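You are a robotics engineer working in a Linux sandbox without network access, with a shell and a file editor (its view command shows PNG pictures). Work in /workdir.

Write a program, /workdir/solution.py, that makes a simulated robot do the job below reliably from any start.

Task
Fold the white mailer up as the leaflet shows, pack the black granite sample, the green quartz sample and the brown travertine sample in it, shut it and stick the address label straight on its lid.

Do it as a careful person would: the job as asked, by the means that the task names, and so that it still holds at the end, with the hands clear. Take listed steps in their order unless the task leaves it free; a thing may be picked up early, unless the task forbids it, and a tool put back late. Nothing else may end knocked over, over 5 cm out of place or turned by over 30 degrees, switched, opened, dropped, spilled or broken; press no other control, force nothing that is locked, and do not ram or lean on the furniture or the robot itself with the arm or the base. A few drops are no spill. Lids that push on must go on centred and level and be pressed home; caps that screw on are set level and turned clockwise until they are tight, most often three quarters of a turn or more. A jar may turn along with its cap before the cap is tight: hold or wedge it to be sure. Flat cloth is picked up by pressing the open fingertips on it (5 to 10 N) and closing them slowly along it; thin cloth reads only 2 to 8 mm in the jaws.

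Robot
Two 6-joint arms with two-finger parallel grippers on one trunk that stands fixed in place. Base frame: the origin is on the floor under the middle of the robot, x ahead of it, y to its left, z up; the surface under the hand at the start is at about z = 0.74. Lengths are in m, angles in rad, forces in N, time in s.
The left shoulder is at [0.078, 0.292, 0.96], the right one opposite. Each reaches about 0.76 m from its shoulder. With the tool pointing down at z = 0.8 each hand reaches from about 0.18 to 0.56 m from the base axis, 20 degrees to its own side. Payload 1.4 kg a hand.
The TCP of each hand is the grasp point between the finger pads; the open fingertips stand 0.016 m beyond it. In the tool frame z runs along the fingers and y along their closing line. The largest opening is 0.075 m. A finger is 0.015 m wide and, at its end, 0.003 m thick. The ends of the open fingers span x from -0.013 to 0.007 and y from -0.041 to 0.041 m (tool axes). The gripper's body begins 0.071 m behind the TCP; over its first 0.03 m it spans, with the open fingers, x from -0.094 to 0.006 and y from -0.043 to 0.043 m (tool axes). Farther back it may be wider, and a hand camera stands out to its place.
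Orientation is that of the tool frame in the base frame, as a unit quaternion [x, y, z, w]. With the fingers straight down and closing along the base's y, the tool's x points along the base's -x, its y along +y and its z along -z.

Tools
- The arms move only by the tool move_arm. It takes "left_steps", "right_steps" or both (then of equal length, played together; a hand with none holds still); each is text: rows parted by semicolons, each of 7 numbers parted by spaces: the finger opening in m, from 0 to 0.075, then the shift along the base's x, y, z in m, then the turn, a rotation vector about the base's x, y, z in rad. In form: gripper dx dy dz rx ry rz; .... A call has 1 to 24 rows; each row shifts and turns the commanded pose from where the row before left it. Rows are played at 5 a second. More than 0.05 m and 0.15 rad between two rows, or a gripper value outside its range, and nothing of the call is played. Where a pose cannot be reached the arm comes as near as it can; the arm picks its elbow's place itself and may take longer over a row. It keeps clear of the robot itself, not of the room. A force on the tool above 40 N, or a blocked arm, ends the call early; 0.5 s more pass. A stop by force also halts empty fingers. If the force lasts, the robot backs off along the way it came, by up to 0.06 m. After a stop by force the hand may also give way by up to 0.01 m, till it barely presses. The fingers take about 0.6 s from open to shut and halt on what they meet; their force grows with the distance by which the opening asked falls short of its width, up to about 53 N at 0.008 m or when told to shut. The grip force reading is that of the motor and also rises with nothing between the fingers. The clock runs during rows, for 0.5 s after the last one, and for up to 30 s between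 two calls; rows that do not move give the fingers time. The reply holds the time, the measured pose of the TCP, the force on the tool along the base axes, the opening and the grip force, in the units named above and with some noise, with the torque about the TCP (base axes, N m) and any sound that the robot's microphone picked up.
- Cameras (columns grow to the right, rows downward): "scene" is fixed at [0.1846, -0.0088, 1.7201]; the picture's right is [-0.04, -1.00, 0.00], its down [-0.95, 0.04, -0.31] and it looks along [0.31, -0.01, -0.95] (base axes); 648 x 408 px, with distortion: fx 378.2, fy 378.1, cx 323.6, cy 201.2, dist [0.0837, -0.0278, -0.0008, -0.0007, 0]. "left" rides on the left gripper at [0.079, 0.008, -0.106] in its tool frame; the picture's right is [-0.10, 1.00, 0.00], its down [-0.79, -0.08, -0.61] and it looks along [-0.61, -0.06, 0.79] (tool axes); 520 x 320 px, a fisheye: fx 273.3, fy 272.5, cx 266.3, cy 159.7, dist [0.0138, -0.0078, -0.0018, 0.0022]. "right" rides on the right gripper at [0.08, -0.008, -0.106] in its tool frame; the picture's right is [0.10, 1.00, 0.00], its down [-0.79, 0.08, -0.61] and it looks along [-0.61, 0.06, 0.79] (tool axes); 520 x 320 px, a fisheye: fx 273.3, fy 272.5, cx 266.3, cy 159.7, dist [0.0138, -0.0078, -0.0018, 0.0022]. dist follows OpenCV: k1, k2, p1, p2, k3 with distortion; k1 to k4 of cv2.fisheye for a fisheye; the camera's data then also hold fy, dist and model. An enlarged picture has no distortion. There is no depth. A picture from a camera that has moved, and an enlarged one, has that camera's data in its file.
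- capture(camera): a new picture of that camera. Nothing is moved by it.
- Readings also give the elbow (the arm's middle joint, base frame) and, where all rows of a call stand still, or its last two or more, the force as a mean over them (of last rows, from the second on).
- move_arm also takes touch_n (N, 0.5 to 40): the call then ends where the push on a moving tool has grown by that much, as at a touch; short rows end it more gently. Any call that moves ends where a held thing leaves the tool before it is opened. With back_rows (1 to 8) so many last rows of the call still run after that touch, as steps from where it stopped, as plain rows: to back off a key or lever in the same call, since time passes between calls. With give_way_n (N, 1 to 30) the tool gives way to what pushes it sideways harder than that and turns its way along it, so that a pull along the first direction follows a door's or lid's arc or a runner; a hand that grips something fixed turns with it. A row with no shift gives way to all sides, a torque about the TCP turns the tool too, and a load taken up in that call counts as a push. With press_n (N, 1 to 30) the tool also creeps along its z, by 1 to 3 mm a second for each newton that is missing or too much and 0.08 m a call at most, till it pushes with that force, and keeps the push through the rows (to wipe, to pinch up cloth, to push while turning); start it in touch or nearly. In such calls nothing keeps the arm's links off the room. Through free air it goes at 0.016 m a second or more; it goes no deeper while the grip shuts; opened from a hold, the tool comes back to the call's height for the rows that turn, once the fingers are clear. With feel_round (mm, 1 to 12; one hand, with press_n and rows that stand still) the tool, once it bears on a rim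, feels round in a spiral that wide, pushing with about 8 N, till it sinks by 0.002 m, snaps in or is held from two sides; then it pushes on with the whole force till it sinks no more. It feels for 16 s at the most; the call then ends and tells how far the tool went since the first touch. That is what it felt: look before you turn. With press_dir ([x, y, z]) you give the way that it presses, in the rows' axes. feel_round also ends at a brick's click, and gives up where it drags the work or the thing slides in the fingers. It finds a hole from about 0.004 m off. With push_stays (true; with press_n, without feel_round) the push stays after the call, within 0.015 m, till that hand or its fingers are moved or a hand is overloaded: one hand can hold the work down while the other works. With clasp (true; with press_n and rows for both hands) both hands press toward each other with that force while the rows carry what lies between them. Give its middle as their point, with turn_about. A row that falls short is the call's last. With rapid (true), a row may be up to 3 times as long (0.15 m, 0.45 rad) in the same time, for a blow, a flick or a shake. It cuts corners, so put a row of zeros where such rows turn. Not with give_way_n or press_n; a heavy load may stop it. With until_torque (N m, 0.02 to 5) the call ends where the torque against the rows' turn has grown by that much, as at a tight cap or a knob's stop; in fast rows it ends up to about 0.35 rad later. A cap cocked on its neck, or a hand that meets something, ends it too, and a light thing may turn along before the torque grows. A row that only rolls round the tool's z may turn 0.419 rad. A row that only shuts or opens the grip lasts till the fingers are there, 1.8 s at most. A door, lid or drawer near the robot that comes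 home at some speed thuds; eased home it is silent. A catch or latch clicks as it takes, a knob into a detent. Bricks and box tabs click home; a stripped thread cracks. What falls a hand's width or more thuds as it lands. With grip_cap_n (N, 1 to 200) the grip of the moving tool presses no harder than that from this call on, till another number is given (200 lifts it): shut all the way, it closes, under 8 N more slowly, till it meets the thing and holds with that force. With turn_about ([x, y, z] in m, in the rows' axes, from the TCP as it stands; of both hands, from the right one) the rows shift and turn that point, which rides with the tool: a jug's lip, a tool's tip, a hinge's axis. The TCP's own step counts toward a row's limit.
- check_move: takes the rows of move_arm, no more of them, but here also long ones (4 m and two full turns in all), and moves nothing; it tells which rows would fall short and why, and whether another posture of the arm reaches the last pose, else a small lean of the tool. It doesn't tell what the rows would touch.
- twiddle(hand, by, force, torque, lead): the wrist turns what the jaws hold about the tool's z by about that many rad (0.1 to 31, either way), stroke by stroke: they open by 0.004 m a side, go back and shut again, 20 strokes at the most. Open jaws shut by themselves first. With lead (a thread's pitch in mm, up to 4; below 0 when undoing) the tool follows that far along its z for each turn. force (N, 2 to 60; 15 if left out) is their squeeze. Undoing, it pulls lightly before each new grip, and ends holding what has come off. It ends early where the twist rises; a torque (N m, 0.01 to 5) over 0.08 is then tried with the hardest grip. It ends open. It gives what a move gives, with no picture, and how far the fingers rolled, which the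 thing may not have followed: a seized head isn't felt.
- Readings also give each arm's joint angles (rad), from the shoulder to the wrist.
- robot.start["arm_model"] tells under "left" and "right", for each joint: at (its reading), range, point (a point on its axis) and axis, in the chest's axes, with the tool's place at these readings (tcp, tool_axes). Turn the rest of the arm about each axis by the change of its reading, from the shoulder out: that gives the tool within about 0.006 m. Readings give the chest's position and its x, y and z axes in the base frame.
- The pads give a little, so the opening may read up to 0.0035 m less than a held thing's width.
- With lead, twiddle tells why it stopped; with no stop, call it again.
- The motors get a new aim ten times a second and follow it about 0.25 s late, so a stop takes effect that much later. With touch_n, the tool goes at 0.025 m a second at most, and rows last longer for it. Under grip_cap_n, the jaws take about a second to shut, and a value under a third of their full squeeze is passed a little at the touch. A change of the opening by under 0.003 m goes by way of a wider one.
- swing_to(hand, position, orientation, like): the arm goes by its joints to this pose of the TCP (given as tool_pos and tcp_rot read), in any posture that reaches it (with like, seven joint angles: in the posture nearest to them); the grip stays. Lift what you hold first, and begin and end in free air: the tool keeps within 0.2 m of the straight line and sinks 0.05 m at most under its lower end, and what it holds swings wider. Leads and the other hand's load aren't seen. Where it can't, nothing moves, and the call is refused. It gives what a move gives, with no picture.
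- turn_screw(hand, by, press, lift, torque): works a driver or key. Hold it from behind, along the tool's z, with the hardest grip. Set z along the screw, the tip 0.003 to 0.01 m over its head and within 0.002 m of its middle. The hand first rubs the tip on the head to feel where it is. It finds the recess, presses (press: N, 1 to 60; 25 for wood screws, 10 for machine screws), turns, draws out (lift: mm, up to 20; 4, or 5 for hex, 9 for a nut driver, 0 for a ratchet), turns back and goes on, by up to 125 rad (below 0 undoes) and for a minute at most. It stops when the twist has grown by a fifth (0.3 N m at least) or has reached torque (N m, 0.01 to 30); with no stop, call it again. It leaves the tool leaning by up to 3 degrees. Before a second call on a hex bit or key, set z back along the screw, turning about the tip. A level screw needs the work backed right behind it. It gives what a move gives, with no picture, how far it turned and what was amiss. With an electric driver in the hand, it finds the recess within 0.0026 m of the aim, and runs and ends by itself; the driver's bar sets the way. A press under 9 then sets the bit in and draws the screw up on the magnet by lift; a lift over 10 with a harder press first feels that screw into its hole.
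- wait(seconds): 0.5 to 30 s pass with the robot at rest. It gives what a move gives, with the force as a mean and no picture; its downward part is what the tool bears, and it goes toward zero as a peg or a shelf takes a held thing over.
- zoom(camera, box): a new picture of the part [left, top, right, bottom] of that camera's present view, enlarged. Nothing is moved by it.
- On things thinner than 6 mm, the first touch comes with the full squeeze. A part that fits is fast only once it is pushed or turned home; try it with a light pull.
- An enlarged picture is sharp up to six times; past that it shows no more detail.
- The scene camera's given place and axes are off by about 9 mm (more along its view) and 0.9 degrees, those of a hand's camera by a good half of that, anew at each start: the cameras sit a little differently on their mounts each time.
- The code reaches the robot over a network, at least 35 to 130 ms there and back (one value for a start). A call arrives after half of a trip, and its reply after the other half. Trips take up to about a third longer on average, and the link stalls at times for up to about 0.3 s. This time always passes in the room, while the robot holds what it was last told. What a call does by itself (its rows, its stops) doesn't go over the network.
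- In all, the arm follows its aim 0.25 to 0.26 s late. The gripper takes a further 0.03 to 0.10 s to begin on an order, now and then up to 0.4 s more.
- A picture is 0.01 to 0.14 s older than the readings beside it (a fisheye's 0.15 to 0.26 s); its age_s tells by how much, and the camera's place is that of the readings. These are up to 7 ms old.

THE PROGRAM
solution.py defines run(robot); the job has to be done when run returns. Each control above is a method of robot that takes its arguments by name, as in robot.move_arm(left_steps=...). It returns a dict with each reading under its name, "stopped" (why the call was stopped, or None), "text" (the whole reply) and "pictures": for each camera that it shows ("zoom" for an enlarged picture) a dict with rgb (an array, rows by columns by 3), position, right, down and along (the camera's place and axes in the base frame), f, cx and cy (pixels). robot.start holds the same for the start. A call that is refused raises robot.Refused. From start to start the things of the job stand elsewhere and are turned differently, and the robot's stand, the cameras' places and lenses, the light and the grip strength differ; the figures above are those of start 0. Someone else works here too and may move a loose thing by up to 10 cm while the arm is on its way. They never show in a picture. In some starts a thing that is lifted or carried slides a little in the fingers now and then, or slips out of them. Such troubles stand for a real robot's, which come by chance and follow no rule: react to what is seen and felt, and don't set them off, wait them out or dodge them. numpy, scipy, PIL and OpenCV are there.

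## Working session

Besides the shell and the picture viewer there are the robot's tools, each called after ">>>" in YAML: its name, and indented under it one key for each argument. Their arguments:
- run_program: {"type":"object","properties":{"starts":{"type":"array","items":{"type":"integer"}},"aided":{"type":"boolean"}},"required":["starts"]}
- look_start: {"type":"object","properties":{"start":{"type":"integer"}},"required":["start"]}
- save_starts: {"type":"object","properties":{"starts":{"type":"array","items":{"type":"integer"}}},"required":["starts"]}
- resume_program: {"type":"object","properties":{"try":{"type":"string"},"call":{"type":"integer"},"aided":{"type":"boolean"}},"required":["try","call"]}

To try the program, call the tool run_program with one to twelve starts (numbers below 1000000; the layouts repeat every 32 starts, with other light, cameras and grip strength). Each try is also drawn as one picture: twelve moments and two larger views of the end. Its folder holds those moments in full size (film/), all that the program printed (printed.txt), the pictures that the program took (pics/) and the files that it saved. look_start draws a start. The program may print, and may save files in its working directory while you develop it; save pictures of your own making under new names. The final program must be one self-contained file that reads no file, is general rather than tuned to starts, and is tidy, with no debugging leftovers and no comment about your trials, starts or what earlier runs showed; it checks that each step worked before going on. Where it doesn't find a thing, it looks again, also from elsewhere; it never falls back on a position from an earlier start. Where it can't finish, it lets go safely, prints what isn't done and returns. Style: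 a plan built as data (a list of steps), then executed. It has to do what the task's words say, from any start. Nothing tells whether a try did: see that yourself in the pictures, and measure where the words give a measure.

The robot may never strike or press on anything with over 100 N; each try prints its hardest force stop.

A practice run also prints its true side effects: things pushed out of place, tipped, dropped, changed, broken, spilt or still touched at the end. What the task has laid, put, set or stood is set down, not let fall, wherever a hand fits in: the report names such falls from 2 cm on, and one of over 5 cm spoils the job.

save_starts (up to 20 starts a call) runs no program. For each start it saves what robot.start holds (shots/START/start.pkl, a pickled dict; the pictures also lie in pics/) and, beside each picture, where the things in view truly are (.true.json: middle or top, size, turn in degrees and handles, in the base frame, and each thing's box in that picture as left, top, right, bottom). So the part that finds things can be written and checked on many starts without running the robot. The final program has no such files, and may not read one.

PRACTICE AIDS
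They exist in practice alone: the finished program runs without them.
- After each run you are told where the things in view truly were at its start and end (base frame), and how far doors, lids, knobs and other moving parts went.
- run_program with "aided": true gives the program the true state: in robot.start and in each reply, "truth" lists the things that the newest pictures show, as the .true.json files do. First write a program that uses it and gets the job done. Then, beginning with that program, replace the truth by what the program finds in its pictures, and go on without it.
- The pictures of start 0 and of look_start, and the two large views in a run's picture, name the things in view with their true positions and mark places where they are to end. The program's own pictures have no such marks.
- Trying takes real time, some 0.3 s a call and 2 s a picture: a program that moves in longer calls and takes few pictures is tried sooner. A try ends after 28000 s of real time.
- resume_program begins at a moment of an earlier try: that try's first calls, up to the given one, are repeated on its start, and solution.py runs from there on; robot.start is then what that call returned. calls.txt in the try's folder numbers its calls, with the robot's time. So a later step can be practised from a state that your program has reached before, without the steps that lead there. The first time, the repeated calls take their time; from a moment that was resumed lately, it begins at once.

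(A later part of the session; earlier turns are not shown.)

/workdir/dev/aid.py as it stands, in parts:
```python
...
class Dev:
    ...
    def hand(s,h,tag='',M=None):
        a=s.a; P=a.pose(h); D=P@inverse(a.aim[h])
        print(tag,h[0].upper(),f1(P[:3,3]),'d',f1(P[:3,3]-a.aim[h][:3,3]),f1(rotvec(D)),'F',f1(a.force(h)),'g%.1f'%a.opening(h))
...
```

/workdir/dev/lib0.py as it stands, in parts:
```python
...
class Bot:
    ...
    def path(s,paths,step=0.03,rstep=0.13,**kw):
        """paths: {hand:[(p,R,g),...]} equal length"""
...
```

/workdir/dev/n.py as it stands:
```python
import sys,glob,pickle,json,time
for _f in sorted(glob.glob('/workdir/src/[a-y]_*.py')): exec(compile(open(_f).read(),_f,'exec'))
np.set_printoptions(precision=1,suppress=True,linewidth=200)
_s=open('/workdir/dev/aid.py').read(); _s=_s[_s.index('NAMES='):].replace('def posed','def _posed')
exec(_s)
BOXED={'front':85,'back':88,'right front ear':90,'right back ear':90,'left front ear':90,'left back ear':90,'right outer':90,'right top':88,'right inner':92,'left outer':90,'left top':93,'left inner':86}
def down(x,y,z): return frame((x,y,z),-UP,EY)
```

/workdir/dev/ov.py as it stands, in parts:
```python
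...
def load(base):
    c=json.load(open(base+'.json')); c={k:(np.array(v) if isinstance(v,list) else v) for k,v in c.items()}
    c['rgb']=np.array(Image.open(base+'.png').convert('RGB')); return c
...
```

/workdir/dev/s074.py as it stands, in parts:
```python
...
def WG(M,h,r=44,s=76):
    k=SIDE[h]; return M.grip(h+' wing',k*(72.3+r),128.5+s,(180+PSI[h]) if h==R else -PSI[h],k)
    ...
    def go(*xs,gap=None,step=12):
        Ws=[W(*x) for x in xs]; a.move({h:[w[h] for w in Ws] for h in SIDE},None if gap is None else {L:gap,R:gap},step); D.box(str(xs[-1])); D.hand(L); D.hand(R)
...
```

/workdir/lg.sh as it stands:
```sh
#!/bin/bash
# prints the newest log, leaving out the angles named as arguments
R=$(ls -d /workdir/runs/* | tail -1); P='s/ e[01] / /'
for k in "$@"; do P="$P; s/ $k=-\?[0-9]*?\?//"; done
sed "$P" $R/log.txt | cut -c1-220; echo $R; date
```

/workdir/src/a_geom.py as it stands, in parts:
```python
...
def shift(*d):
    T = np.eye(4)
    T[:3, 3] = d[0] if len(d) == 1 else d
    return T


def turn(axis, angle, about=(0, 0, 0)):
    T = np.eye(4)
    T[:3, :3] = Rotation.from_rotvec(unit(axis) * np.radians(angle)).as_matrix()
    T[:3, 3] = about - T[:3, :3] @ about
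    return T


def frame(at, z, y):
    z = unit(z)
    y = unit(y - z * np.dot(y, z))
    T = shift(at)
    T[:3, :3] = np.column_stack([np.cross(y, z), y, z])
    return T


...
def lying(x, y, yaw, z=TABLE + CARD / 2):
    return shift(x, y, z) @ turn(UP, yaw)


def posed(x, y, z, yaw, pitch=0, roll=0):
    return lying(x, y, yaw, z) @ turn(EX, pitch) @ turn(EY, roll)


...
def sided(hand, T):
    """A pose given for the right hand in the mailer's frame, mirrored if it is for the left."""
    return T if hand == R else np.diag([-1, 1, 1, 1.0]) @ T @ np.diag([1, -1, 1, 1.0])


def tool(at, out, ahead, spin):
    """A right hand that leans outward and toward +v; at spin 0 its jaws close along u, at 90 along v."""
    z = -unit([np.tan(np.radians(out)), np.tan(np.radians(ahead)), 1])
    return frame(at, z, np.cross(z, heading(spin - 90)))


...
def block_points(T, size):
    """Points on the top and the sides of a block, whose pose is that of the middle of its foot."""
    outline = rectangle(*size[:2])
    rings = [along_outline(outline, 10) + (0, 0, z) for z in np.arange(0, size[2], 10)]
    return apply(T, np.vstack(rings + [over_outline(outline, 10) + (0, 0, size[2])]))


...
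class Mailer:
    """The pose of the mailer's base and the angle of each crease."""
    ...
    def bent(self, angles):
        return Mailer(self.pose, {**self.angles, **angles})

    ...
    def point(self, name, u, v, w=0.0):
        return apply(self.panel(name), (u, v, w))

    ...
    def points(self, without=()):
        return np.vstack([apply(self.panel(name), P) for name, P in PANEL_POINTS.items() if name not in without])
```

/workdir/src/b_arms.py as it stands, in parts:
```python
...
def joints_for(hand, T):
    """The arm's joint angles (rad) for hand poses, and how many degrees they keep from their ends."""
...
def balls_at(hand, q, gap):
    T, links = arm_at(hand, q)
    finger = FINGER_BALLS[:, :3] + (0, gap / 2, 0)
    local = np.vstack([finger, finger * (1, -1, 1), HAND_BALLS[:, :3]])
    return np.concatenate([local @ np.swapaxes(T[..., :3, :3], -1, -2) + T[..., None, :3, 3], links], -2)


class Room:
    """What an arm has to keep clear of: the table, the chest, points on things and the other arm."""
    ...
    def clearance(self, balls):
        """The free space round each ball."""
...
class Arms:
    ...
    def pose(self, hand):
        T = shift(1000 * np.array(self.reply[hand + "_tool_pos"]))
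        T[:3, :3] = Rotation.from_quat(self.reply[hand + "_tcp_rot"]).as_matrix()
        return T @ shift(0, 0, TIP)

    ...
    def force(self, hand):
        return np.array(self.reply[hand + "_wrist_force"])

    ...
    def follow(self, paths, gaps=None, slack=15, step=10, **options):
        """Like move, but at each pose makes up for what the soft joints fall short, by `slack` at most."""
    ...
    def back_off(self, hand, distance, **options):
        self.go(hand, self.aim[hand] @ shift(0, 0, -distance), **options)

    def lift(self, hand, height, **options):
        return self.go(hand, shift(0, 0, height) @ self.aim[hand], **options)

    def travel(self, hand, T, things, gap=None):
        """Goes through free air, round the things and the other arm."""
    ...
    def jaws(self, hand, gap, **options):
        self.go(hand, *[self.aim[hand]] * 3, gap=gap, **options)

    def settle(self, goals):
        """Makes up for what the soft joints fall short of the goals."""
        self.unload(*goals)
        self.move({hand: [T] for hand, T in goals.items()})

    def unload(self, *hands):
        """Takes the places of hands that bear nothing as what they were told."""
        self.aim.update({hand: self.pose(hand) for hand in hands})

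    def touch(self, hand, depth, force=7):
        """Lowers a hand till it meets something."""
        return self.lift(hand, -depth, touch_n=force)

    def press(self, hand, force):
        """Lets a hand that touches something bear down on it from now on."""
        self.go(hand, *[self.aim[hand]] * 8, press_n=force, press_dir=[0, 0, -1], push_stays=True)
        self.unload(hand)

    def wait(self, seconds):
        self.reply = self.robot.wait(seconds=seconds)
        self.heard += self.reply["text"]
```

```bash
cd /workdir; cat > dev/s076.py <<'E'
import sys; sys.path.insert(0,'/workdir/dev')
from s074 import *
def FL(M,h,la,f,c,tilt,u=20,lift=0):
    m=M.bent({'lid':la,'flap':f}).at(np.eye(4)); b=np.radians(45+tilt)
    p=m.point('flap',u,233+68+min(c,0),-2)-max(c,0)*np.array([0,np.cos(b),np.sin(b)])
    return shift(0,0,lift)@M.pose@sided(h,tool(p,10,-tilt,0)@shift(6,0,0))
def LD(M,h,la,w=6,s=72,u=10):
    return M.pose@sided(h,tool(M.bent({'lid':la}).at(np.eye(4)).point('lid',u,128.5+s,-w),42,0,0))
ROWS=((38,50,22,8),(38,66,22,10),(38,80,20,14),(39,95,14,22),(40,107,4,32),(42,117,-8,40),(47,122,-14,45),(53,122,-20,48),(58,119,-25,50),(63,114,-30,50))
def tuck(D,h=R):
    a=D.a; o=OTHER[h]
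    a.jaws(o,20); a.back_off(o,55); M=D.M(); D.box('first off'); l0=M.angles['lid']; f0=M.angles['flap']
    U=LD(M,o,l0,24); a.travel(o,U,M.points(),0); a.settle({o:U}); a.go(o,LD(M,o,l0,7)); D.box('on lid'); D.hand(o)
    a.jaws(h,20); a.back_off(h,55); M=D.M(); D.box('second off')
    U=FL(M,h,l0,f0,22,5,lift=22); a.travel(h,U,M.points(),0); a.settle({h:U}); D.box('over flap'); D.hand(h)
    for x in ROWS:
        a.follow({h:[FL(M,h,*x)],o:[LD(M,o,x[0])]},step=6,slack=10); D.box(str(x)); print('     ',f1((a.pose(h)-FL(M,h,*x))[:3,3]),f1((a.pose(o)-LD(M,o,x[0]))[:3,3]),f1(a.force(h)),f1(a.force(o)))
    a.back_off(h,50); D.box('flap free'); a.unload(o)
    for la in (70,78,85): a.go(o,LD(M,o,la),step=6); D.box(str(la))
    a.touch(o,25,9); D.box('touch'); D.hand(o); a.press(o,14); D.box('pressed'); a.wait(8)
    a.lift(o,60,step=6); D.box('off'); a.wait(5); D.box('later')
if __name__=='__main__':
    for P in (posed(421,-52,741.5,-95),posed(450,0,741.5,-90)):
        M=Mailer(P,{**BOXED,'left wing':88,'right wing':88})
        for h in (R,):
            o=OTHER[h]; out=[]
            for x in ((38,31,22,5),)+ROWS+((85,90,-40,50),):
                q,sp=joints_for(h,FL(M,h,*x)); q2,sp2=joints_for(o,LD(M,o,x[0]))
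                m=M.bent({'lid':x[0],'flap':x[1]}); b2=balls_at(o,q2,0); b=balls_at(h,q,0)
                out.append('%d,%d/c%d,%d/a%d'%(sp,sp2,Room(m.points(['flap'])).clearance(b).min(),Room(m.points()).clearance(b2)[[3,4,5,6,7,8,9,20,21,22,23,24,25,26,27,28]].min(),Room(np.zeros((1,3)),b2).clearance(b).min()))
            print(h,*out)
            m=M.bent({'lid':40,'flap':36,'left wing':94,'right wing':94}); q2,sp2=joints_for(h,WG(m,h)); q,sp=joints_for(o,LD(M,o,38))
            print('  on lid',sp,sp2,Room(np.zeros((1,3)),balls_at(h,q2,0)).clearance(balls_at(o,q,0)).min())
E
python dev/s076.py; cat > solution.py <<'E'
import sys; sys.path.insert(0,'/workdir/dev')
from s076 import *
@guarded
def run(D):
    a=D.a; D.T.M=M=Mailer(posed(421,-52,741.5,-95),{**BOXED,'lid':38,'flap':31,'left wing':97,'right wing':88}); a.gap[L]=0; a.gap[R]=0
    D.hand(L); D.hand(R); tuck(D); a.travel(L,down(300,300,950),D.M().points()); D.r.capture(camera='scene')
E
```

```text
right 32,22/c59,11/a53 40,22/c46,11/a54 46,22/c30,11/a50 53,22/c19,11/a46 55,23/c13,11/a39 49,23/c17,11/a40 45,24/c12,11/a45 41,27/c7,12/a42 38,30/c5,13/a40 36,33/c7,14/a40 36,35/c5,14/a37 32,43/c-4,15/a25
  on lid 22.51953692279514 22.29232715570643 84.22800512180396
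right 26,25/c59,11/a53 35,25/c46,11/a54 41,25/c30,11/a50 49,25/c19,11/a46 60,25/c13,11/a43 62,26/c17,11/a45 57,27/c12,11/a45 54,30/c7,12/a42 51,33/c5,13/a40 48,36/c7,14/a40 48,38/c5,14/a41 44,46/c-4,15/a42
  on lid 25.009102956558962 33.55349146965693 84.22800512180157
```

>>> resume_program:
  try: "074_start12"
  call: 315
  aided: true

```text
start 12: the program ran to its end; ended at 595 s after 2 calls; force stops 0; side effects: sample box right dust is still touched; sample box flap is still touched; picture: runs/076_start12/film.png
truly, at the start (base frame, m): white mailer middle [0.388, -0.075, 0.741], turned -77.0 degrees; black granite sample middle [0.343, 0.238, 0.748], turned 100.0 degrees; white mailer inside top [0.392, -0.074, 0.743], turned -77.0 degrees; green quartz sample middle [0.49, 0.26, 0.748], turned -29.0 degrees; brown travertine sample middle [0.6, 0.201, 0.748], turned 55.0 degrees; address label middle [0.621, -0.328, 0.8], turned -96.0 degrees; white mailer front wall middle [0.299, -0.095, 0.741], turned to -0.0 degrees (shut 90.0, open 0.0); white mailer left inner wall middle [0.342, 0.122, 0.741], turned to 0.0 degrees (shut 90.0, open 0.0); white mailer left wall top middle [0.351, 0.083, 0.741], turned to 0.0 degrees (shut 90.0, open 0.0); white mailer right front ear middle [0.323, -0.197, 0.741], turned to -0.0 degrees (shut 90.0, open 0.0); white mailer left front ear middle [0.277, 0.006, 0.741], turned to -0.0 degrees (shut 90.0, open 0.0); white mailer left outer wall middle [0.361, 0.043, 0.741], turned to -0.0 degrees (shut 90.0, open 0.0); white mailer right outer wall middle [0.415, -0.193, 0.741], turned to -0.0 degrees (shut 90.0, open 0.0); white mailer left back ear middle [0.452, 0.047, 0.741], turned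 to 0.0 degrees (shut 90.0, open 0.0); white mailer back wall middle [0.477, -0.054, 0.741], turned to -0.0 degrees (shut 90.0, open 0.0); white mailer right wall top middle [0.424, -0.233, 0.741], turned to 0.0 degrees (shut 90.0, open 0.0)
truly, at the end (base frame, m): white mailer middle [0.431, -0.061, 0.743], turned -104.0 degrees; black granite sample middle [0.434, -0.054, 0.753], turned 77.0 degrees; green quartz sample middle [0.433, -0.054, 0.769], turned -102.0 degrees; brown travertine sample middle [0.437, -0.057, 0.785], turned 79.0 degrees; address label middle [0.621, -0.328, 0.8], turned -96.0 degrees; white mailer right lid wing middle [0.418, -0.133, 0.842], turned to 90.9 degrees (shut 90.0, open 0.0); white mailer right wall top middle [0.412, -0.14, 0.817], turned to 88.2 degrees (shut 90.0, open 0.0); white mailer right front ear middle [0.38, -0.132, 0.779], turned to 89.4 degrees (shut 90.0, open 0.0); white mailer right inner wall middle [0.413, -0.136, 0.78], turned to 91.3 degrees (shut 90.0, open 0.0); white mailer right outer wall middle [0.412, -0.143, 0.779], turned to 89.6 degrees (shut 90.0, open 0.0); white mailer tuck flap middle [0.395, -0.056, 0.915], turned to 31.1 degrees (shut 90.0, open 0.0); white mailer lid middle [0.456, -0.069, 0.86], turned to 38.8 degrees (shut 90.0, open 0.0); white mailer front wall middle [0.376, -0.048, 0.78], turned to 85.1 degrees (shut 90.0, open 0.0); white mailer left front ear middle [0.418, 0.024, 0.783], turned to 89.5 degrees (shut 90.0, open 0.0); white mailer left wall top middle [0.45, 0.016, 0.82], turned to 92.9 degrees (shut 90.0, open 0.0); white mailer left lid wing middle [0.452, 0.007, 0.844], turned to 88.2 degrees (shut 90.0, open 0.0)
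truly, parts that move: white mailer front wall turns from 90 (shut) to 0 (open) degrees: -0 at the start, -0 to 85.2 on the way, 85.1 at the end; white mailer left inner wall turns from 90 (shut) to 0 (open) degrees: 0 at the start, 0 to 86.6 on the way, 86.6 at the end; white mailer left wall top turns from 90 (shut) to 0 (open) degrees: 0 at the start, 0 to 92.9 on the way, 92.9 at the end; white mailer right front ear turns from 90 (shut) to 0 (open) degrees: -0 at the start, -0 to 89.4 on the way, 89.4 at the end; white mailer left front ear turns from 90 (shut) to 0 (open) degrees: -0 at the start, -0 to 89.5 on the way, 89.5 at the end; white mailer left outer wall turns from 90 (shut) to 0 (open) degrees: -0 at the start, -0 to 89.6 on the way, 89.6 at the end; white mailer right outer wall turns from 90 (shut) to 0 (open) degrees: -0 at the start, -0 to 89.6 on the way, 89.6 at the end; white mailer left back ear turns from 90 (shut) to 0 (open) degrees: 0 at the start, 0 to 0 on the way, 0 at the end
```

```bash
cd /workdir; ./lg.sh RBE RFE RI RO RT LBE LFE LI LO LT back
```

```text
 L (394 13 853) d (0 0 0) (-0 0 0) F (7 2 4) g1.9
 R (385 -121 852) d (0 0 0) (-0 0 -0) F (-7 -3 5) g3.8
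   first off t=595 (431 -61 742) (-104 0 0) flap=31 front=85 LW=97? lid=39 RW=91
TROUBLE the left hand cannot take a pose
left_joint angles: [1.251, 0.703, 0.0, 2.527, -1.487, 2.817, 0.239]
right_joint angles: [0.853, 0.25, 0.0, 2.723, -0.899, 2.459, 0.476]
 L (334 11 845) d (-6 -4 -11) (1 0 -0) F (0 -1 -3) g19.7
 R (385 -124 852) d (-0 -3 -1) (-2 0 -0) F (-2 1 4) g2.4
   end t=595 (431 -61 742) (-104 0 0) flap=31 front=85 LW=97? lid=39 RW=91
  File "solution.py", line 6, in run
    D.hand(L); D.hand(R); tuck(D); a.travel(L,down(300,300,950),D.M().points()); D.r.capture(camera='scene')
                          ~~~~^^^
  File "/workdir/dev/s076.py", line 13, in tuck
    U=LD(M,o,l0,24); a.travel(o,U,M.points(),0); a.settle({o:U}); a.go(o,LD(M,o,l0,7)); D.box('on lid'); D.hand(o)
                     ~~~~~~~~^^^^^^^^^^^^^^^^^^

/workdir/runs/076_start12
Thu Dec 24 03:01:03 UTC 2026
```

```bash
cd /workdir; sed -i "s/128.5+s,-w),42,0,0))/128.5+s,-w),45,-15,0))/; s/(posed(421,-52,741.5,-95),posed(450,0,741.5,-90))/(posed(421,-52,741.5,-95),posed(431,-61,741.5,-104))/" dev/s076.py; python dev/s076.py
```

```text
right 32,48/c59,5/a50 40,48/c46,5/a51 46,48/c30,5/a47 53,48/c19,5/a43 55,49/c13,5/a39 49,50/c17,6/a40 45,51/c12,6/a43 41,53/c7,8/a41 38,53/c5,9/a40 36,53/c7,10/a40 36,54/c5,11/a37 32,54/c-4,14/a25
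  on lid 48.8410671607177 22.29232715570643 83.81091754327461
right 32,27/c59,5/a50 40,27/c46,5/a51 45,27/c30,5/a47 52,27/c19,5/a43 58,28/c13,5/a41 52,29/c17,6/a42 49,30/c12,6/a43 46,33/c7,8/a41 44,36/c5,9/a40 42,39/c7,10/a40 41,41/c5,11/a40 39,49/c-4,14/a37
  on lid 27.994186434408107 26.367496511360628 83.81091754327461
```

>>> resume_program:
  try: "074_start12"
  call: 315
  aided: true

```text
start 12: the program ran to its end; ended at 670 s after 47 calls; force stops 0; side effects: sample box flap is still touched; picture: runs/077_start12/film.png
truly, at the start (base frame, m): white mailer middle [0.388, -0.075, 0.741], turned -77.0 degrees; black granite sample middle [0.343, 0.238, 0.748], turned 100.0 degrees; white mailer inside top [0.392, -0.074, 0.743], turned -77.0 degrees; green quartz sample middle [0.49, 0.26, 0.748], turned -29.0 degrees; brown travertine sample middle [0.6, 0.201, 0.748], turned 55.0 degrees; address label middle [0.621, -0.328, 0.8], turned -96.0 degrees; white mailer front wall middle [0.299, -0.095, 0.741], turned to -0.0 degrees (shut 90.0, open 0.0); white mailer left inner wall middle [0.342, 0.122, 0.741], turned to 0.0 degrees (shut 90.0, open 0.0); white mailer left wall top middle [0.351, 0.083, 0.741], turned to 0.0 degrees (shut 90.0, open 0.0); white mailer right front ear middle [0.323, -0.197, 0.741], turned to -0.0 degrees (shut 90.0, open 0.0); white mailer left front ear middle [0.277, 0.006, 0.741], turned to -0.0 degrees (shut 90.0, open 0.0); white mailer left outer wall middle [0.361, 0.043, 0.741], turned to -0.0 degrees (shut 90.0, open 0.0); white mailer right outer wall middle [0.415, -0.193, 0.741], turned to -0.0 degrees (shut 90.0, open 0.0); white mailer left back ear middle [0.452, 0.047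, 0.741], turned to 0.0 degrees (shut 90.0, open 0.0); white mailer back wall middle [0.477, -0.054, 0.741], turned to -0.0 degrees (shut 90.0, open 0.0); white mailer right wall top middle [0.424, -0.233, 0.741], turned to 0.0 degrees (shut 90.0, open 0.0)
truly, at the end (base frame, m): white mailer middle [0.358, -0.06, 0.741], turned -72.0 degrees; black granite sample middle [0.358, -0.053, 0.751], turned 108.0 degrees; white mailer inside top [0.362, -0.059, 0.743], turned -72.0 degrees; green quartz sample middle [0.356, -0.054, 0.767], turned -72.0 degrees; brown travertine sample middle [0.359, -0.055, 0.783], turned 109.0 degrees; address label middle [0.621, -0.328, 0.8], turned -96.0 degrees; white mailer tuck flap middle [0.372, -0.056, 0.898], turned to 122.4 degrees (shut 90.0, open 0.0); white mailer lid middle [0.404, -0.046, 0.868], turned to 9.5 degrees (shut 90.0, open 0.0); white mailer front wall middle [0.303, -0.077, 0.778], turned to 85.0 degrees (shut 90.0, open 0.0); white mailer right wall top middle [0.382, -0.137, 0.817], turned to 88.1 degrees (shut 90.0, open 0.0); white mailer right lid wing middle [0.41, -0.137, 0.864], turned to 52.0 degrees (shut 90.0, open 0.0); white mailer left wall top middle [0.334, 0.016, 0.816], turned to 92.7 degrees (shut 90.0, open 0.0); white mailer left lid wing middle [0.356, 0.031, 0.864], turned to 55.4 degrees (shut 90.0, open 0.0); white mailer right inner wall middle [0.381, -0.133, 0.78], turned to 91.3 degrees (shut 90.0, open 0.0); white mailer right front ear middle [0.35, -0.147, 0.78], turned to 89.4 degrees (shut 90.0, open 0.0); white mailer back wall middle [0.41, -0.044, 0.779], turned to 88.7 degrees (shut 90.0, open 0.0)
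truly, parts that move: white mailer front wall turns from 90 (shut) to 0 (open) degrees: -0 at the start, -0 to 85.1 on the way, 85 at the end; white mailer left inner wall turns from 90 (shut) to 0 (open) degrees: 0 at the start, 0 to 86.8 on the way, 86.8 at the end; white mailer left wall top turns from 90 (shut) to 0 (open) degrees: 0 at the start, 0 to 92.9 on the way, 92.7 at the end; white mailer right front ear turns from 90 (shut) to 0 (open) degrees: -0 at the start, -0 to 89.4 on the way, 89.4 at the end; white mailer left front ear turns from 90 (shut) to 0 (open) degrees: -0 at the start, -0 to 89.5 on the way, 89.5 at the end; white mailer left outer wall turns from 90 (shut) to 0 (open) degrees: -0 at the start, -0 to 89.6 on the way, 89.6 at the end; white mailer right outer wall turns from 90 (shut) to 0 (open) degrees: -0 at the start, -0 to 89.6 on the way, 89.6 at the end; white mailer left back ear turns from 90 (shut) to 0 (open) degrees: 0 at the start, 0 to 0 on the way, 0 at the end
```

```bash
cd /workdir; ./lg.sh RBE RFE RI RO RT LBE LFE LI LO LT back
```

```text
 L (394 13 853) d (0 0 0) (-0 0 0) F (7 2 4) g1.9
 R (385 -121 852) d (0 0 0) (-0 0 -0) F (-7 -3 5) g3.8
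   first off t=595 (431 -61 742) (-104 0 0) flap=31 front=85 LW=88 lid=39 RW=91
   on lid t=605 (431 -63 742) (-104 0 0) flap=31 front=85 LW=88 lid=39 RW=91
 L (456 -57 880) d (4 -1 2) (-1 -1 0) F (6 -2 2) g0.0
   second off t=607 (431 -62 742) (-104 0 0) flap=32 front=85? LW=88 lid=37 RW=88
   over flap t=613 (431 -62 742) (-104 0 0) flap=32 front=85? LW=88 lid=37 RW=88
 R (342 -61 932) d (1 -0 -0) (0 -0 -0) F (-0 -1 0) g0.0
   (38, 50, 22, 8) t=617 (431 -62 742) (-104 0 0) flap=48 front=85? LW=88 lid=37 RW=88
      (-2 -1 0) (2 -1 1) (-5 -3 -1) (1 -0 1)
   (38, 66, 22, 10) t=620 (431 -62 742) (-104 0 0) flap=64 front=85 LW=88 lid=38 RW=88
      (-2 -1 -1) (1 -1 1) (-1 1 1) (1 0 2)
   (38, 80, 20, 14) t=623 (432 -62 742) (-103 0 0) flap=78 front=85 LW=88 lid=37 RW=88
      (-1 -2 -1) (1 -1 0) (-8 -3 -1) (-0 3 3)
   (39, 95, 14, 22) t=626 (432 -62 742) (-103 0 0) flap=93 front=85 LW=88 lid=36 RW=88
      (-0 -0 0) (3 -1 1) (-8 -1 -3) (9 -0 6)
   (40, 107, 4, 32) t=630 (426 -61 742) (-98 0 0) flap=112 front=85 LW=88 lid=39 RW=88
      (3 1 2) (-5 2 -2) (-1 2 -2) (-2 0 4)
   (42, 117, -8, 40) t=632 (426 -61 742) (-98 0 0) flap=121 front=85 LW=88 lid=38 RW=88
      (2 2 -1) (0 -0 -1) (-1 1 -3) (5 -1 4)
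   (47, 122, -14, 45) t=635 (405 -60 742) (-83 0 0) flap=141 front=85 LW=88 lid=32 RW=88
      (4 -1 3) (-6 5 -6) (-1 -3 -0) (2 -1 -0)
   (53, 122, -20, 48) t=638 (405 -60 742) (-83 0 0) flap=138 front=85 LW=88 lid=33 RW=88
      (-0 0 1) (-1 0 1) (0 -0 1) (-4 2 2)
   (58, 119, -25, 50) t=640 (405 -60 742) (-83 0 0) flap=135 front=85 LW=88 lid=36 RW=88
      (-1 -0 -1) (1 -1 1) (1 1 0) (6 -1 1)
   (63, 114, -30, 50) t=641 (394 -58 742) (-77 0 0) flap=140 front=85 LW=88 lid=35 RW=88
      (1 0 0) (-1 1 -1) (0 1 -0) (5 0 1)
   flap free t=642 (384 -56 742) (-78 0 0) flap=109 front=85 LW=84 lid=25 RW=85
   70 t=643 (384 -56 742) (-78 0 0) flap=110 front=85 LW=84 lid=25 RW=85
   78 t=644 (371 -57 742) (-74 0 0) flap=118 front=85 LW=81 lid=19 RW=81
   85 t=645 (368 -58 742) (-74 0 0) flap=120 front=85 LW=56 lid=18 RW=80
   touch t=647 (363 -59 742) (-74 0 0) flap=122 front=85 LW=56 lid=14 RW=52
 L (421 -47 807) d (1 2 1) (0 0 0) F (3 -0 2) g0.0
   pressed t=649 (361 -60 742) (-74 0 0) flap=123 front=85 LW=56 lid=11 RW=52
   off t=660 (358 -60 742) (-73 0 0) flap=123 front=85 LW=55 lid=10 RW=52
   later t=666 (358 -60 742) (-73 0 0) flap=123 front=85 LW=55 lid=9 RW=52
/workdir/runs/077_start12
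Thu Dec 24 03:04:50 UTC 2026
```

```bash
cd /workdir; sed -i "s/def FL(M,h,la,f,c,tilt,u=20/def FL(M,h,la,f,c,tilt,u=2/; s/def LD(M,h,la,w=6,s=72,u=10):/def LD(M,h,la,w=6,u=0):\n    s=np.interp(la,(40,62),(92,76))/; s/a.follow({h:\[FL(M,h,\*x)\],o:\[LD(M,o,x\[0\])\]},step=6,slack=10);/a.move({h:[FL(M,h,*x)],o:[LD(M,o,x[0])]},step=6); a.follow({h:[FL(M,h,*x)]},step=6,slack=6);/" dev/s076.py; python dev/s076.py
```

```text
right 31,50/c58,5/a17 39,50/c45,5/a17 45,50/c30,5/a14 52,50/c19,5/a11 59,51/c13,5/a9 52,51/c17,5/a10 48,53/c12,6/a10 45,54/c7,7/a12 42,54/c5,9/a16 40,54/c7,10/a20 39,54/c5,11/a22 36,55/c-4,13/a23
  on lid 50.298594844911634 22.29232715570643 68.67889005158256
right 31,30/c58,5/a17 39,30/c45,5/a17 44,30/c30,5/a14 51,30/c19,5/a11 60,31/c13,5/a9 56,32/c17,5/a10 53,33/c12,6/a10 50,36/c7,7/a12 48,38/c5,9/a16 46,40/c7,10/a20 46,42/c5,11/a22 43,50/c-4,13/a23
  on lid 30.680146591691766 26.367496511360628 68.67889005158256
```

>>> resume_program:
  try: "074_start12"
  call: 315
  aided: true

```text
start 12: the program ran to its end; ended at 670 s after 48 calls; force stops 0; side effects: none; picture: runs/078_start12/film.png
truly, at the start (base frame, m): white mailer middle [0.388, -0.075, 0.741], turned -77.0 degrees; black granite sample middle [0.343, 0.238, 0.748], turned 100.0 degrees; white mailer inside top [0.392, -0.074, 0.743], turned -77.0 degrees; green quartz sample middle [0.49, 0.26, 0.748], turned -29.0 degrees; brown travertine sample middle [0.6, 0.201, 0.748], turned 55.0 degrees; address label middle [0.621, -0.328, 0.8], turned -96.0 degrees; white mailer front wall middle [0.299, -0.095, 0.741], turned to -0.0 degrees (shut 90.0, open 0.0); white mailer left inner wall middle [0.342, 0.122, 0.741], turned to 0.0 degrees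 (shut 90.0, open 0.0); white mailer left wall top middle [0.351, 0.083, 0.741], turned to 0.0 degrees (shut 90.0, open 0.0); white mailer right front ear middle [0.323, -0.197, 0.741], turned to -0.0 degrees (shut 90.0, open 0.0); white mailer left front ear middle [0.277, 0.006, 0.741], turned to -0.0 degrees (shut 90.0, open 0.0); white mailer left outer wall middle [0.361, 0.043, 0.741], turned to -0.0 degrees (shut 90.0, open 0.0); white mailer right outer wall middle [0.415, -0.193, 0.741], turned to -0.0 degrees (shut 90.0, open 0.0); white mailer left back ear middle [0.452, 0.047, 0.741], turned to 0.0 degrees (shut 90.0, open 0.0); white mailer back wall middle [0.477, -0.054, 0.741], turned to -0.0 degrees (shut 90.0, open 0.0); white mailer right wall top middle [0.424, -0.233, 0.741], turned to 0.0 degrees (shut 90.0, open 0.0)
truly, at the end (base frame, m): white mailer middle [0.465, -0.064, 0.741], turned -98.0 degrees; brown travertine sample middle [0.472, -0.06, 0.783], turned 84.0 degrees; address label middle [0.621, -0.328, 0.8], turned -96.0 degrees; white mailer tuck flap middle [0.382, -0.051, 0.829], turned to -12.8 degrees (shut 90.0, open 0.0); white mailer front wall middle [0.408, -0.055, 0.778], turned to 84.4 degrees (shut 90.0, open 0.0); white mailer lid middle [0.466, -0.064, 0.818], turned to 87.7 degrees (shut 90.0, open 0.0); white mailer right front ear middle [0.42, -0.138, 0.78], turned to 89.4 degrees (shut 90.0, open 0.0); white mailer left front ear middle [0.444, 0.021, 0.78], turned to 89.5 degrees (shut 90.0, open 0.0); white mailer right wall top middle [0.454, -0.143, 0.817], turned to 88.1 degrees (shut 90.0, open 0.0); white mailer left wall top middle [0.477, 0.016, 0.816], turned to 92.7 degrees (shut 90.0, open 0.0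); white mailer right lid wing middle [0.456, -0.136, 0.79], turned to 89.0 degrees (shut 90.0, open 0.0); white mailer left lid wing middle [0.477, 0.008, 0.79], turned to 89.1 degrees (shut 90.0, open 0.0); white mailer left inner wall middle [0.477, 0.012, 0.779], turned to 86.7 degrees (shut 90.0, open 0.0); white mailer right outer wall middle [0.453, -0.146, 0.779], turned to 89.6 degrees (shut 90.0, open 0.0); white mailer left outer wall middle [0.478, 0.019, 0.779], turned to 89.6 degrees (shut 90.0, open 0.0); white mailer back wall middle [0.519, -0.072, 0.779], turned to 90.3 degrees (shut 90.0, open 0.0)
truly, parts that move: white mailer front wall turns from 90 (shut) to 0 (open) degrees: -0 at the start, -0 to 85.1 on the way, 84.4 at the end; white mailer left inner wall turns from 90 (shut) to 0 (open) degrees: 0 at the start, 0 to 86.7 on the way, 86.7 at the end; white mailer left wall top turns from 90 (shut) to 0 (open) degrees: 0 at the start, 0 to 93.3 on the way, 92.7 at the end; white mailer right front ear turns from 90 (shut) to 0 (open) degrees: -0 at the start, -0 to 89.5 on the way, 89.4 at the end; white mailer left front ear turns from 90 (shut) to 0 (open) degrees: -0 at the start, -0 to 89.5 on the way, 89.5 at the end; white mailer left outer wall turns from 90 (shut) to 0 (open) degrees: -0 at the start, -0 to 89.6 on the way, 89.6 at the end; white mailer right outer wall turns from 90 (shut) to 0 (open) degrees: -0 at the start, -0 to 89.6 on the way, 89.6 at the end; white mailer left back ear turns from 90 (shut) to 0 (open) degrees: 0 at the start, 0 to 0 on the way, 0 at the end
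```

```bash
cd /workdir; ./lg.sh RBE RFE RI RO RT LBE LFE LI LO LT back
```

```text
 L (394 13 853) d (0 0 0) (-0 0 0) F (7 2 4) g1.9
 R (385 -121 852) d (0 0 0) (-0 0 -0) F (-7 -3 5) g3.8
   first off t=595 (431 -61 742) (-104 0 0) flap=31 front=85 LW=88 lid=39 RW=91
   on lid t=604 (431 -62 742) (-104 0 0) flap=31 front=85 LW=88 lid=39 RW=91
 L (442 -64 895) d (4 -1 1) (-1 -1 -0) F (5 -2 2) g0.0
   second off t=606 (431 -61 742) (-103 0 0) flap=31 front=85 LW=88 lid=38 RW=88
   over flap t=612 (431 -61 742) (-104 0 0) flap=31 front=85 LW=88 lid=38 RW=88
 R (345 -43 931) d (-0 -0 -2) (0 0 0) F (2 2 1) g0.0
   (38, 50, 22, 8) t=616 (431 -61 742) (-104 0 0) flap=49 front=85 LW=88 lid=38 RW=88
      (-2 -0 -0) (3 -2 -0) (-0 1 1) (3 0 1)
   (38, 66, 22, 10) t=618 (431 -61 742) (-103 0 0) flap=65 front=85 LW=88 lid=38 RW=88
      (-2 -1 -0) (3 -2 -0) (-0 1 2) (3 -1 0)
   (38, 80, 20, 14) t=621 (431 -61 742) (-104 0 0) flap=79 front=85 LW=88 lid=37 RW=88
      (-2 -1 -1) (4 -2 -0) (-4 0 -0) (3 -1 1)
   (39, 95, 14, 22) t=625 (431 -61 742) (-104 0 0) flap=95 front=85 LW=88 lid=35 RW=88
      (-0 -0 -1) (8 -3 2) (-2 1 -1) (3 -1 2)
   (40, 107, 4, 32) t=628 (431 -61 742) (-104 0 0) flap=104 front=85 LW=88 lid=33 RW=88
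      (-1 0 -1) (12 -5 5) (-7 -2 -2) (6 -1 4)
   (42, 117, -8, 40) t=632 (431 -61 742) (-104 0 0) flap=112 front=85 LW=86 lid=28 RW=86
      (-1 -1 -1) (18 -7 9) (-7 -1 -2) (6 -0 6)
   (47, 122, -14, 45) t=634 (431 -61 742) (-104 0 0) flap=117 front=85 LW=86 lid=29 RW=86
      (1 -1 -2) (21 -9 14) (-7 -0 -4) (8 0 6)
   (53, 122, -20, 48) t=636 (431 -61 742) (-104 0 0) flap=117 front=85 LW=87 lid=30 RW=87
      (2 -1 0) (24 -11 19) (-5 1 -5) (7 0 10)
   (58, 119, -25, 50) t=639 (432 -61 742) (-102 0 0) flap=113 front=85 LW=88 lid=34 RW=88
      (0 -1 -1) (23 -12 20) (-5 -2 -3) (4 2 9)
   (63, 114, -30, 50) t=640 (432 -61 742) (-102 0 0) flap=110 front=85 LW=88 lid=37 RW=88
      (-0 -1 -1) (23 -13 20) (-2 2 -4) (5 0 9)
   flap free t=642 (432 -61 742) (-102 0 0) flap=64 front=85 LW=88 lid=40 RW=88
   70 t=644 (432 -61 742) (-102 0 0) flap=52 front=85 LW=88 lid=50 RW=88
   78 t=645 (433 -62 748) (-102 -6 -0) flap=30 front=85 LW=89 lid=67 RW=89
   85 t=646 (449 -62 742) (-100 0 0) flap=-54 front=85 LW=89 lid=89 RW=89
   touch t=647 (451 -63 742) (-99 0 0) flap=-59 front=85 LW=89 lid=94 RW=89
 L (405 -57 812) d (0 0 0) (0 -0 -0) F (-0 1 1) g0.0
   pressed t=650 (451 -63 742) (-100 0 0) flap=-62 front=84 LW=89 lid=96 RW=89
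   off t=661 (465 -64 742) (-99 0 0) flap=-13 front=84 LW=89 lid=88 RW=89
   later t=666 (465 -64 742) (-99 0 0) flap=-13 front=84 LW=89 lid=88 RW=89
/workdir/runs/078_start12
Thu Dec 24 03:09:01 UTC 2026
```

```bash
cd /workdir; cat > dev/s079.py <<'E'
import sys; sys.path.insert(0,'/workdir/dev')
from s076 import *
def FP(M,h,v,z,tilt,out=14): return M.pose@sided(h,tool((2,v,z),out,-tilt,0)@shift(6,0,0))
def LD(M,h,la,w=6,u=0):
    s=np.interp(la,(40,62),(86,74))
    return M.pose@sided(h,tool(M.bent({'lid':la}).at(np.eye(4)).point('lid',u,128.5+s,-w),45,-12,0))
ROWS=((38,50,22,5),(38,66,20,5),(38,80,15,5),(38,95,8,12),(39,107,0,23),(40,118,-5,36))
def tuck(D,h=R):
    a=D.a; o=OTHER[h]
    a.jaws(o,20); a.back_off(o,55); M=D.M(); D.box('first off'); l0=M.angles['lid']; f0=M.angles['flap']
    U=LD(M,o,l0,24); a.travel(o,U,M.points(),0); a.settle({o:U}); a.follow({o:[LD(M,o,l0,7)]},slack=6); D.box('on lid'); D.hand(o)
    a.jaws(h,20); a.back_off(h,55); M=D.M(); D.box('second off')
    U=FL(M,h,l0,f0,22,5,lift=22); a.travel(h,U,M.points(),0); a.settle({h:U}); D.box('over flap'); D.hand(h)
    def rep(tag,P,Q): D.box(tag); print('     ',f1((a.pose(h)-P)[:3,3]),f1((a.pose(o)-Q)[:3,3]),f1(a.force(h)),f1(a.force(o)))
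    for x in ROWS:
        P,Q=FL(M,h,*x),LD(M,o,x[0]); a.follow({h:[P],o:[Q]},step=6,slack=6); rep(str(x),P,Q)
    P=FP(M,h,-37,91,50); Q=LD(M,o,41); a.follow({h:[P],o:[Q]},step=6,slack=6); rep('horn',P,Q)
    for la in (45,49,53,57,61,65):
        Q=LD(M,o,la); a.follow({o:[Q]},step=6,slack=6); rep(str(la),P,Q)
    a.back_off(h,50); D.box('flap free'); a.unload(o)
    for la in (70,78,85): a.go(o,LD(M,o,la),step=6); D.box(str(la))
    a.touch(o,25,9); D.box('touch'); D.hand(o); a.press(o,14); D.box('pressed'); a.wait(8)
    a.lift(o,60,step=6); D.box('off'); a.wait(5); D.box('later')
if __name__=='__main__':
    M=Mailer(posed(431,-61,741.5,-104),{**BOXED,'left wing':88,'right wing':88}); h,o=R,L
    for x,P in [(x,FL(M,h,*x)) for x in ROWS]+[((la,117),FP(M,h,-37,91,50)) for la in (41,53,65)]:
        q,sp=joints_for(h,P); q2,sp2=joints_for(o,LD(M,o,x[0])); m=M.bent({'lid':x[0],'flap':x[1]}); b2=balls_at(o,q2,0); b=balls_at(h,q,0)
        print('%d,%d/c%d/a%d'%(sp,sp2,Room(m.points(['flap'])).clearance(b).min(),Room(np.zeros((1,3)),b2).clearance(b).min()),end=' ')
E
python dev/s079.py; sed -i 's/from s076/from s079/' solution.py
```

```text
36,24/c42/a20 40,24/c25/a14 42,24/c11/a5 49,24/c8/a3 60,25/c12/a5 56,26/c10/a10 43,26/c16/a31 43,32/c10/a28 43,37/c1/a24 
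```

>>> resume_program:
  try: "074_start12"
  call: 315
  aided: true

```text
start 12: the program ran to its end; ended at 670 s after 46 calls; force stops 0; side effects: none; picture: runs/079_start12/film.png
truly, at the start (base frame, m): white mailer middle [0.388, -0.075, 0.741], turned -77.0 degrees; black granite sample middle [0.343, 0.238, 0.748], turned 100.0 degrees; white mailer inside top [0.392, -0.074, 0.743], turned -77.0 degrees; green quartz sample middle [0.49, 0.26, 0.748], turned -29.0 degrees; brown travertine sample middle [0.6, 0.201, 0.748], turned 55.0 degrees; address label middle [0.621, -0.328, 0.8], turned -96.0 degrees; white mailer front wall middle [0.299, -0.095, 0.741], turned to -0.0 degrees (shut 90.0, open 0.0); white mailer left inner wall middle [0.342, 0.122, 0.741], turned to 0.0 degrees (shut 90.0, open 0.0); white mailer left wall top middle [0.351, 0.083, 0.741], turned to 0.0 degrees (shut 90.0, open 0.0); white mailer right front ear middle [0.323, -0.197, 0.741], turned to -0.0 degrees (shut 90.0, open 0.0); white mailer left front ear middle [0.277, 0.006, 0.741], turned to -0.0 degrees (shut 90.0, open 0.0); white mailer left outer wall middle [0.361, 0.043, 0.741], turned to -0.0 degrees (shut 90.0, open 0.0); white mailer right outer wall middle [0.415, -0.193, 0.741], turned to -0.0 degrees (shut 90.0, open 0.0); white mailer left back ear middle [0.452, 0.047, 0.741], turned to 0.0 degrees (shut 90.0, open 0.0); white mailer back wall middle [0.477, -0.054, 0.741], turned to -0.0 degrees (shut 90.0, open 0.0); white mailer right wall top middle [0.424, -0.233, 0.741], turned to 0.0 degrees (shut 90.0, open 0.0)
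truly, at the end (base frame, m): white mailer middle [0.431, -0.061, 0.741], turned -102.0 degrees; white mailer inside top [0.435, -0.062, 0.743], turned -102.0 degrees; address label middle [0.621, -0.328, 0.8], turned -96.0 degrees; white mailer front wall middle [0.375, -0.049, 0.778], turned to 85.0 degrees (shut 90.0, open 0.0); white mailer tuck flap middle [0.382, -0.051, 0.778], turned to 85.0 degrees (shut 90.0, open 0.0); white mailer lid middle [0.435, -0.062, 0.814], turned to 94.3 degrees (shut 90.0, open 0.0); white mailer right wall top middle [0.415, -0.14, 0.817], turned to 88.1 degrees (shut 90.0, open 0.0); white mailer right front ear middle [0.382, -0.133, 0.78], turned to 89.4 degrees (shut 90.0, open 0.0); white mailer left wall top middle [0.448, 0.017, 0.816], turned to 92.8 degrees (shut 90.0, open 0.0); white mailer right lid wing middle [0.422, -0.133, 0.786], turned to 89.2 degrees (shut 90.0, open 0.0); white mailer left front ear middle [0.415, 0.024, 0.78], turned to 89.5 degrees (shut 90.0, open 0.0); white mailer right inner wall middle [0.415, -0.136, 0.78], turned to 91.3 degrees (shut 90.0, open 0.0); white mailer right outer wall middle [0.414, -0.143, 0.779], turned to 89.6 degrees (shut 90.0, open 0.0); white mailer left lid wing middle [0.452, 0.008, 0.786], turned to 89.2 degrees (shut 90.0, open 0.0); white mailer left inner wall middle [0.447, 0.014, 0.779], turned to 86.6 degrees (shut 90.0, open 0.0); white mailer left outer wall middle [0.448, 0.021, 0.779], turned to 89.6 degrees (shut 90.0, open 0.0)
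truly, parts that move: white mailer front wall turns from 90 (shut) to 0 (open) degrees: -0 at the start, -0 to 85.1 on the way, 85 at the end; white mailer left inner wall turns from 90 (shut) to 0 (open) degrees: 0 at the start, 0 to 86.6 on the way, 86.6 at the end; white mailer left wall top turns from 90 (shut) to 0 (open) degrees: 0 at the start, 0 to 92.9 on the way, 92.8 at the end; white mailer right front ear turns from 90 (shut) to 0 (open) degrees: -0 at the start, -0 to 89.4 on the way, 89.4 at the end; white mailer left front ear turns from 90 (shut) to 0 (open) degrees: -0 at the start, -0 to 89.5 on the way, 89.5 at the end; white mailer left outer wall turns from 90 (shut) to 0 (open) degrees: -0 at the start, -0 to 89.6 on the way, 89.6 at the end; white mailer right outer wall turns from 90 (shut) to 0 (open) degrees: -0 at the start, -0 to 89.6 on the way, 89.6 at the end; white mailer left back ear turns from 90 (shut) to 0 (open) degrees: 0 at the start, 0 to 0 on the way, 0 at the end
```

```bash
cd /workdir; ./lg.sh RBE RFE RI RO RT LBE LFE LI LO LT back
```

```text
 L (394 13 853) d (0 0 0) (-0 0 0) F (7 2 4) g1.9
 R (385 -121 852) d (0 0 0) (-0 0 -0) F (-7 -3 5) g3.8
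   first off t=595 (431 -61 742) (-104 0 0) flap=31 front=85 LW=88 lid=39 RW=91
   on lid t=606 (431 -62 742) (-103 0 0) flap=31 front=85 LW=88 lid=39 RW=90
 L (444 -65 890) d (1 -1 0) (0 -0 0) F (-0 0 0) g0.0
   second off t=608 (429 -60 742) (-103 0 0) flap=31 front=85 LW=88 lid=38 RW=88
   over flap t=614 (429 -60 742) (-103 0 0) flap=31 front=85 LW=88 lid=38 RW=88
 R (343 -41 932) d (0 1 0) (-0 -0 0) F (1 0 2) g0.0
   (38, 50, 22, 5) t=617 (429 -60 742) (-104 0 0) flap=48 front=85 LW=88 lid=39 RW=88
      (-2 -0 -1) (0 -0 -0) (-3 -2 0) (5 -2 2)
   (38, 66, 20, 5) t=619 (429 -60 742) (-104 0 0) flap=64 front=85 LW=88 lid=39 RW=88
      (-3 -1 -1) (0 -0 0) (-6 -0 1) (5 -2 1)
   (38, 80, 15, 5) t=622 (430 -60 742) (-103 0 0) flap=77 front=85 LW=88 lid=38 RW=88
      (-4 -1 -2) (2 -1 1) (-7 -1 0) (4 -2 3)
   (38, 95, 8, 12) t=624 (431 -61 742) (-102 0 0) flap=94 front=85 LW=88 lid=38 RW=88
      (2 0 0) (2 -1 1) (-6 -2 -1) (7 -2 4)
   (39, 107, 0, 23) t=628 (431 -61 742) (-102 0 0) flap=106 front=85 LW=88 lid=43 RW=88
      (4 1 2) (-4 2 -1) (-2 -1 -1) (-1 0 1)
   (40, 118, -5, 36) t=630 (431 -61 742) (-102 0 0) flap=120 front=85 LW=88 lid=43 RW=88
      (4 1 2) (-2 2 -1) (1 2 -0) (-4 1 -0)
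   horn t=634 (431 -61 742) (-102 0 0) flap=122 front=85 LW=88 lid=45 RW=88
      (3 1 1) (-2 1 -1) (-0 2 1) (5 -2 0)
   45 t=636 (431 -61 742) (-102 0 0) flap=122 front=85 LW=88 lid=45 RW=88
      (3 1 1) (2 -1 2) (0 0 -0) (4 -1 2)
   49 t=638 (431 -61 742) (-102 0 0) flap=119 front=85 LW=88 lid=49 RW=88
      (0 1 -1) (1 -1 1) (-1 0 -1) (-1 1 2)
   53 t=638 (431 -61 742) (-102 0 0) flap=117 front=85 LW=89 lid=55 RW=89
      (-1 0 -3) (-1 -1 -1) (-1 -0 -0) (4 0 3)
   57 t=639 (431 -61 742) (-102 0 0) flap=116 front=85 LW=89 lid=58 RW=89
      (-2 -0 -3) (-1 -0 1) (-1 0 0) (3 -2 1)
   61 t=640 (431 -61 742) (-102 0 0) flap=115 front=85 LW=89 lid=61 RW=89
      (-2 -0 -4) (-1 -0 2) (-1 -0 -0) (2 -1 4)
   65 t=641 (431 -61 742) (-102 0 0) flap=115 front=85 LW=89 lid=64 RW=89
      (-3 -1 -4) (0 -0 2) (-1 0 -0) (2 -1 4)
   flap free t=642 (431 -61 742) (-102 0 0) flap=101 front=85 LW=89 lid=64 RW=89
   70 t=643 (431 -61 742) (-102 0 0) flap=98 front=85 LW=89 lid=74 RW=89
   78 t=644 (431 -61 742) (-102 0 0) flap=95 front=85 LW=89 lid=82 RW=89
   85 t=645 (431 -61 742) (-102 0 0) flap=91 front=85 LW=89 lid=87 RW=89?
   touch t=647 (431 -61 742) (-102 0 0) flap=85 front=85 LW=89 lid=94 RW=89?
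 L (408 -54 817) d (0 0 0) (0 0 0) F (0 1 1) g0.0
   pressed t=649 (431 -61 742) (-102 0 0) flap=85 front=85 LW=89 lid=94 RW=89?
   off t=660 (431 -61 742) (-102 0 0) flap=85 front=85 LW=89 lid=94 RW=89?
   later t=666 (431 -61 742) (-102 0 0) flap=85 front=85 LW=89 lid=94 RW=89?
/workdir/runs/079_start12
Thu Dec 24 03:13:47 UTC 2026
```

```bash
cd /workdir; tail -2 runs/079_start12/calls.txt; python - <<'E'
import json
for k in (12,0,6):
    d=json.load(open(f'/workdir/shots/{k}/pics/000_scene.true.json'))
    for t in d['things']:
        if 'label' in t['name'] or 'feed' in t['name'] or 'disp' in t['name']: print(t)
E
cat > solution.py <<'E'
import sys; sys.path.insert(0,'/workdir/dev')
from n import *
@guarded
def run(D):
    a=D.a; D.T.M=M=Mailer(posed(431,-61,741.5,-102),{**BOXED,'lid':94,'flap':85,'left wing':89,'right wing':89}); a.gap[L]=0; a.gap[R]=0
    B=lying(621,-328,-96,800); things=np.vstack([M.points(),block_points(B@shift(0,36,-60),(68,101,62))])
    for k,T in enumerate((B@tool((0,-130,60),0,-20,0),B@shift(0,-120,0)@turn(UP,0)@frame((0,0,10),(0,1,-0.25),EX)@shift(0,0,0), B@frame((0,-100,0),(0,1,-0.1),UP))):
        if k==1 and T[2,0]>0: T=T@turn(UP,180)
        if k==2: T=max((T,T@turn(UP,180)),key=lambda X:joints_for(R,X)[1])
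        print(joints_for(R,T)[1])
        try: a.travel(R,T,things,75)
        except Trouble as e: print(e); continue
        D.r.capture(camera='right')
    D.r.zoom(camera='scene',box=[380,60,580,200])
E
```

```text
360 669.8 s move_arm
361 669.9 s capture
{'name': 'address label', 'centre': [0.621, -0.328, 0.8], 'size': [0.056, 0.08, 0.0], 'yaw': -96.0, 'tilt': 0, 'foot_top_z': [0.8, 0.801], 'box': [440, 162, 469, 196]}
{'name': 'address label', 'centre': [0.633, -0.259, 0.8], 'size': [0.056, 0.08, 0.0], 'yaw': -121.0, 'tilt': 0, 'foot_top_z': [0.8, 0.801], 'box': [384, 124, 414, 157]}
{'name': 'address label', 'centre': [0.436, -0.209, 0.8], 'size': [0.056, 0.08, 0.0], 'yaw': -68.0, 'tilt': 0, 'foot_top_z': [0.8, 0.801], 'box': [391, 134, 421, 167]}
```

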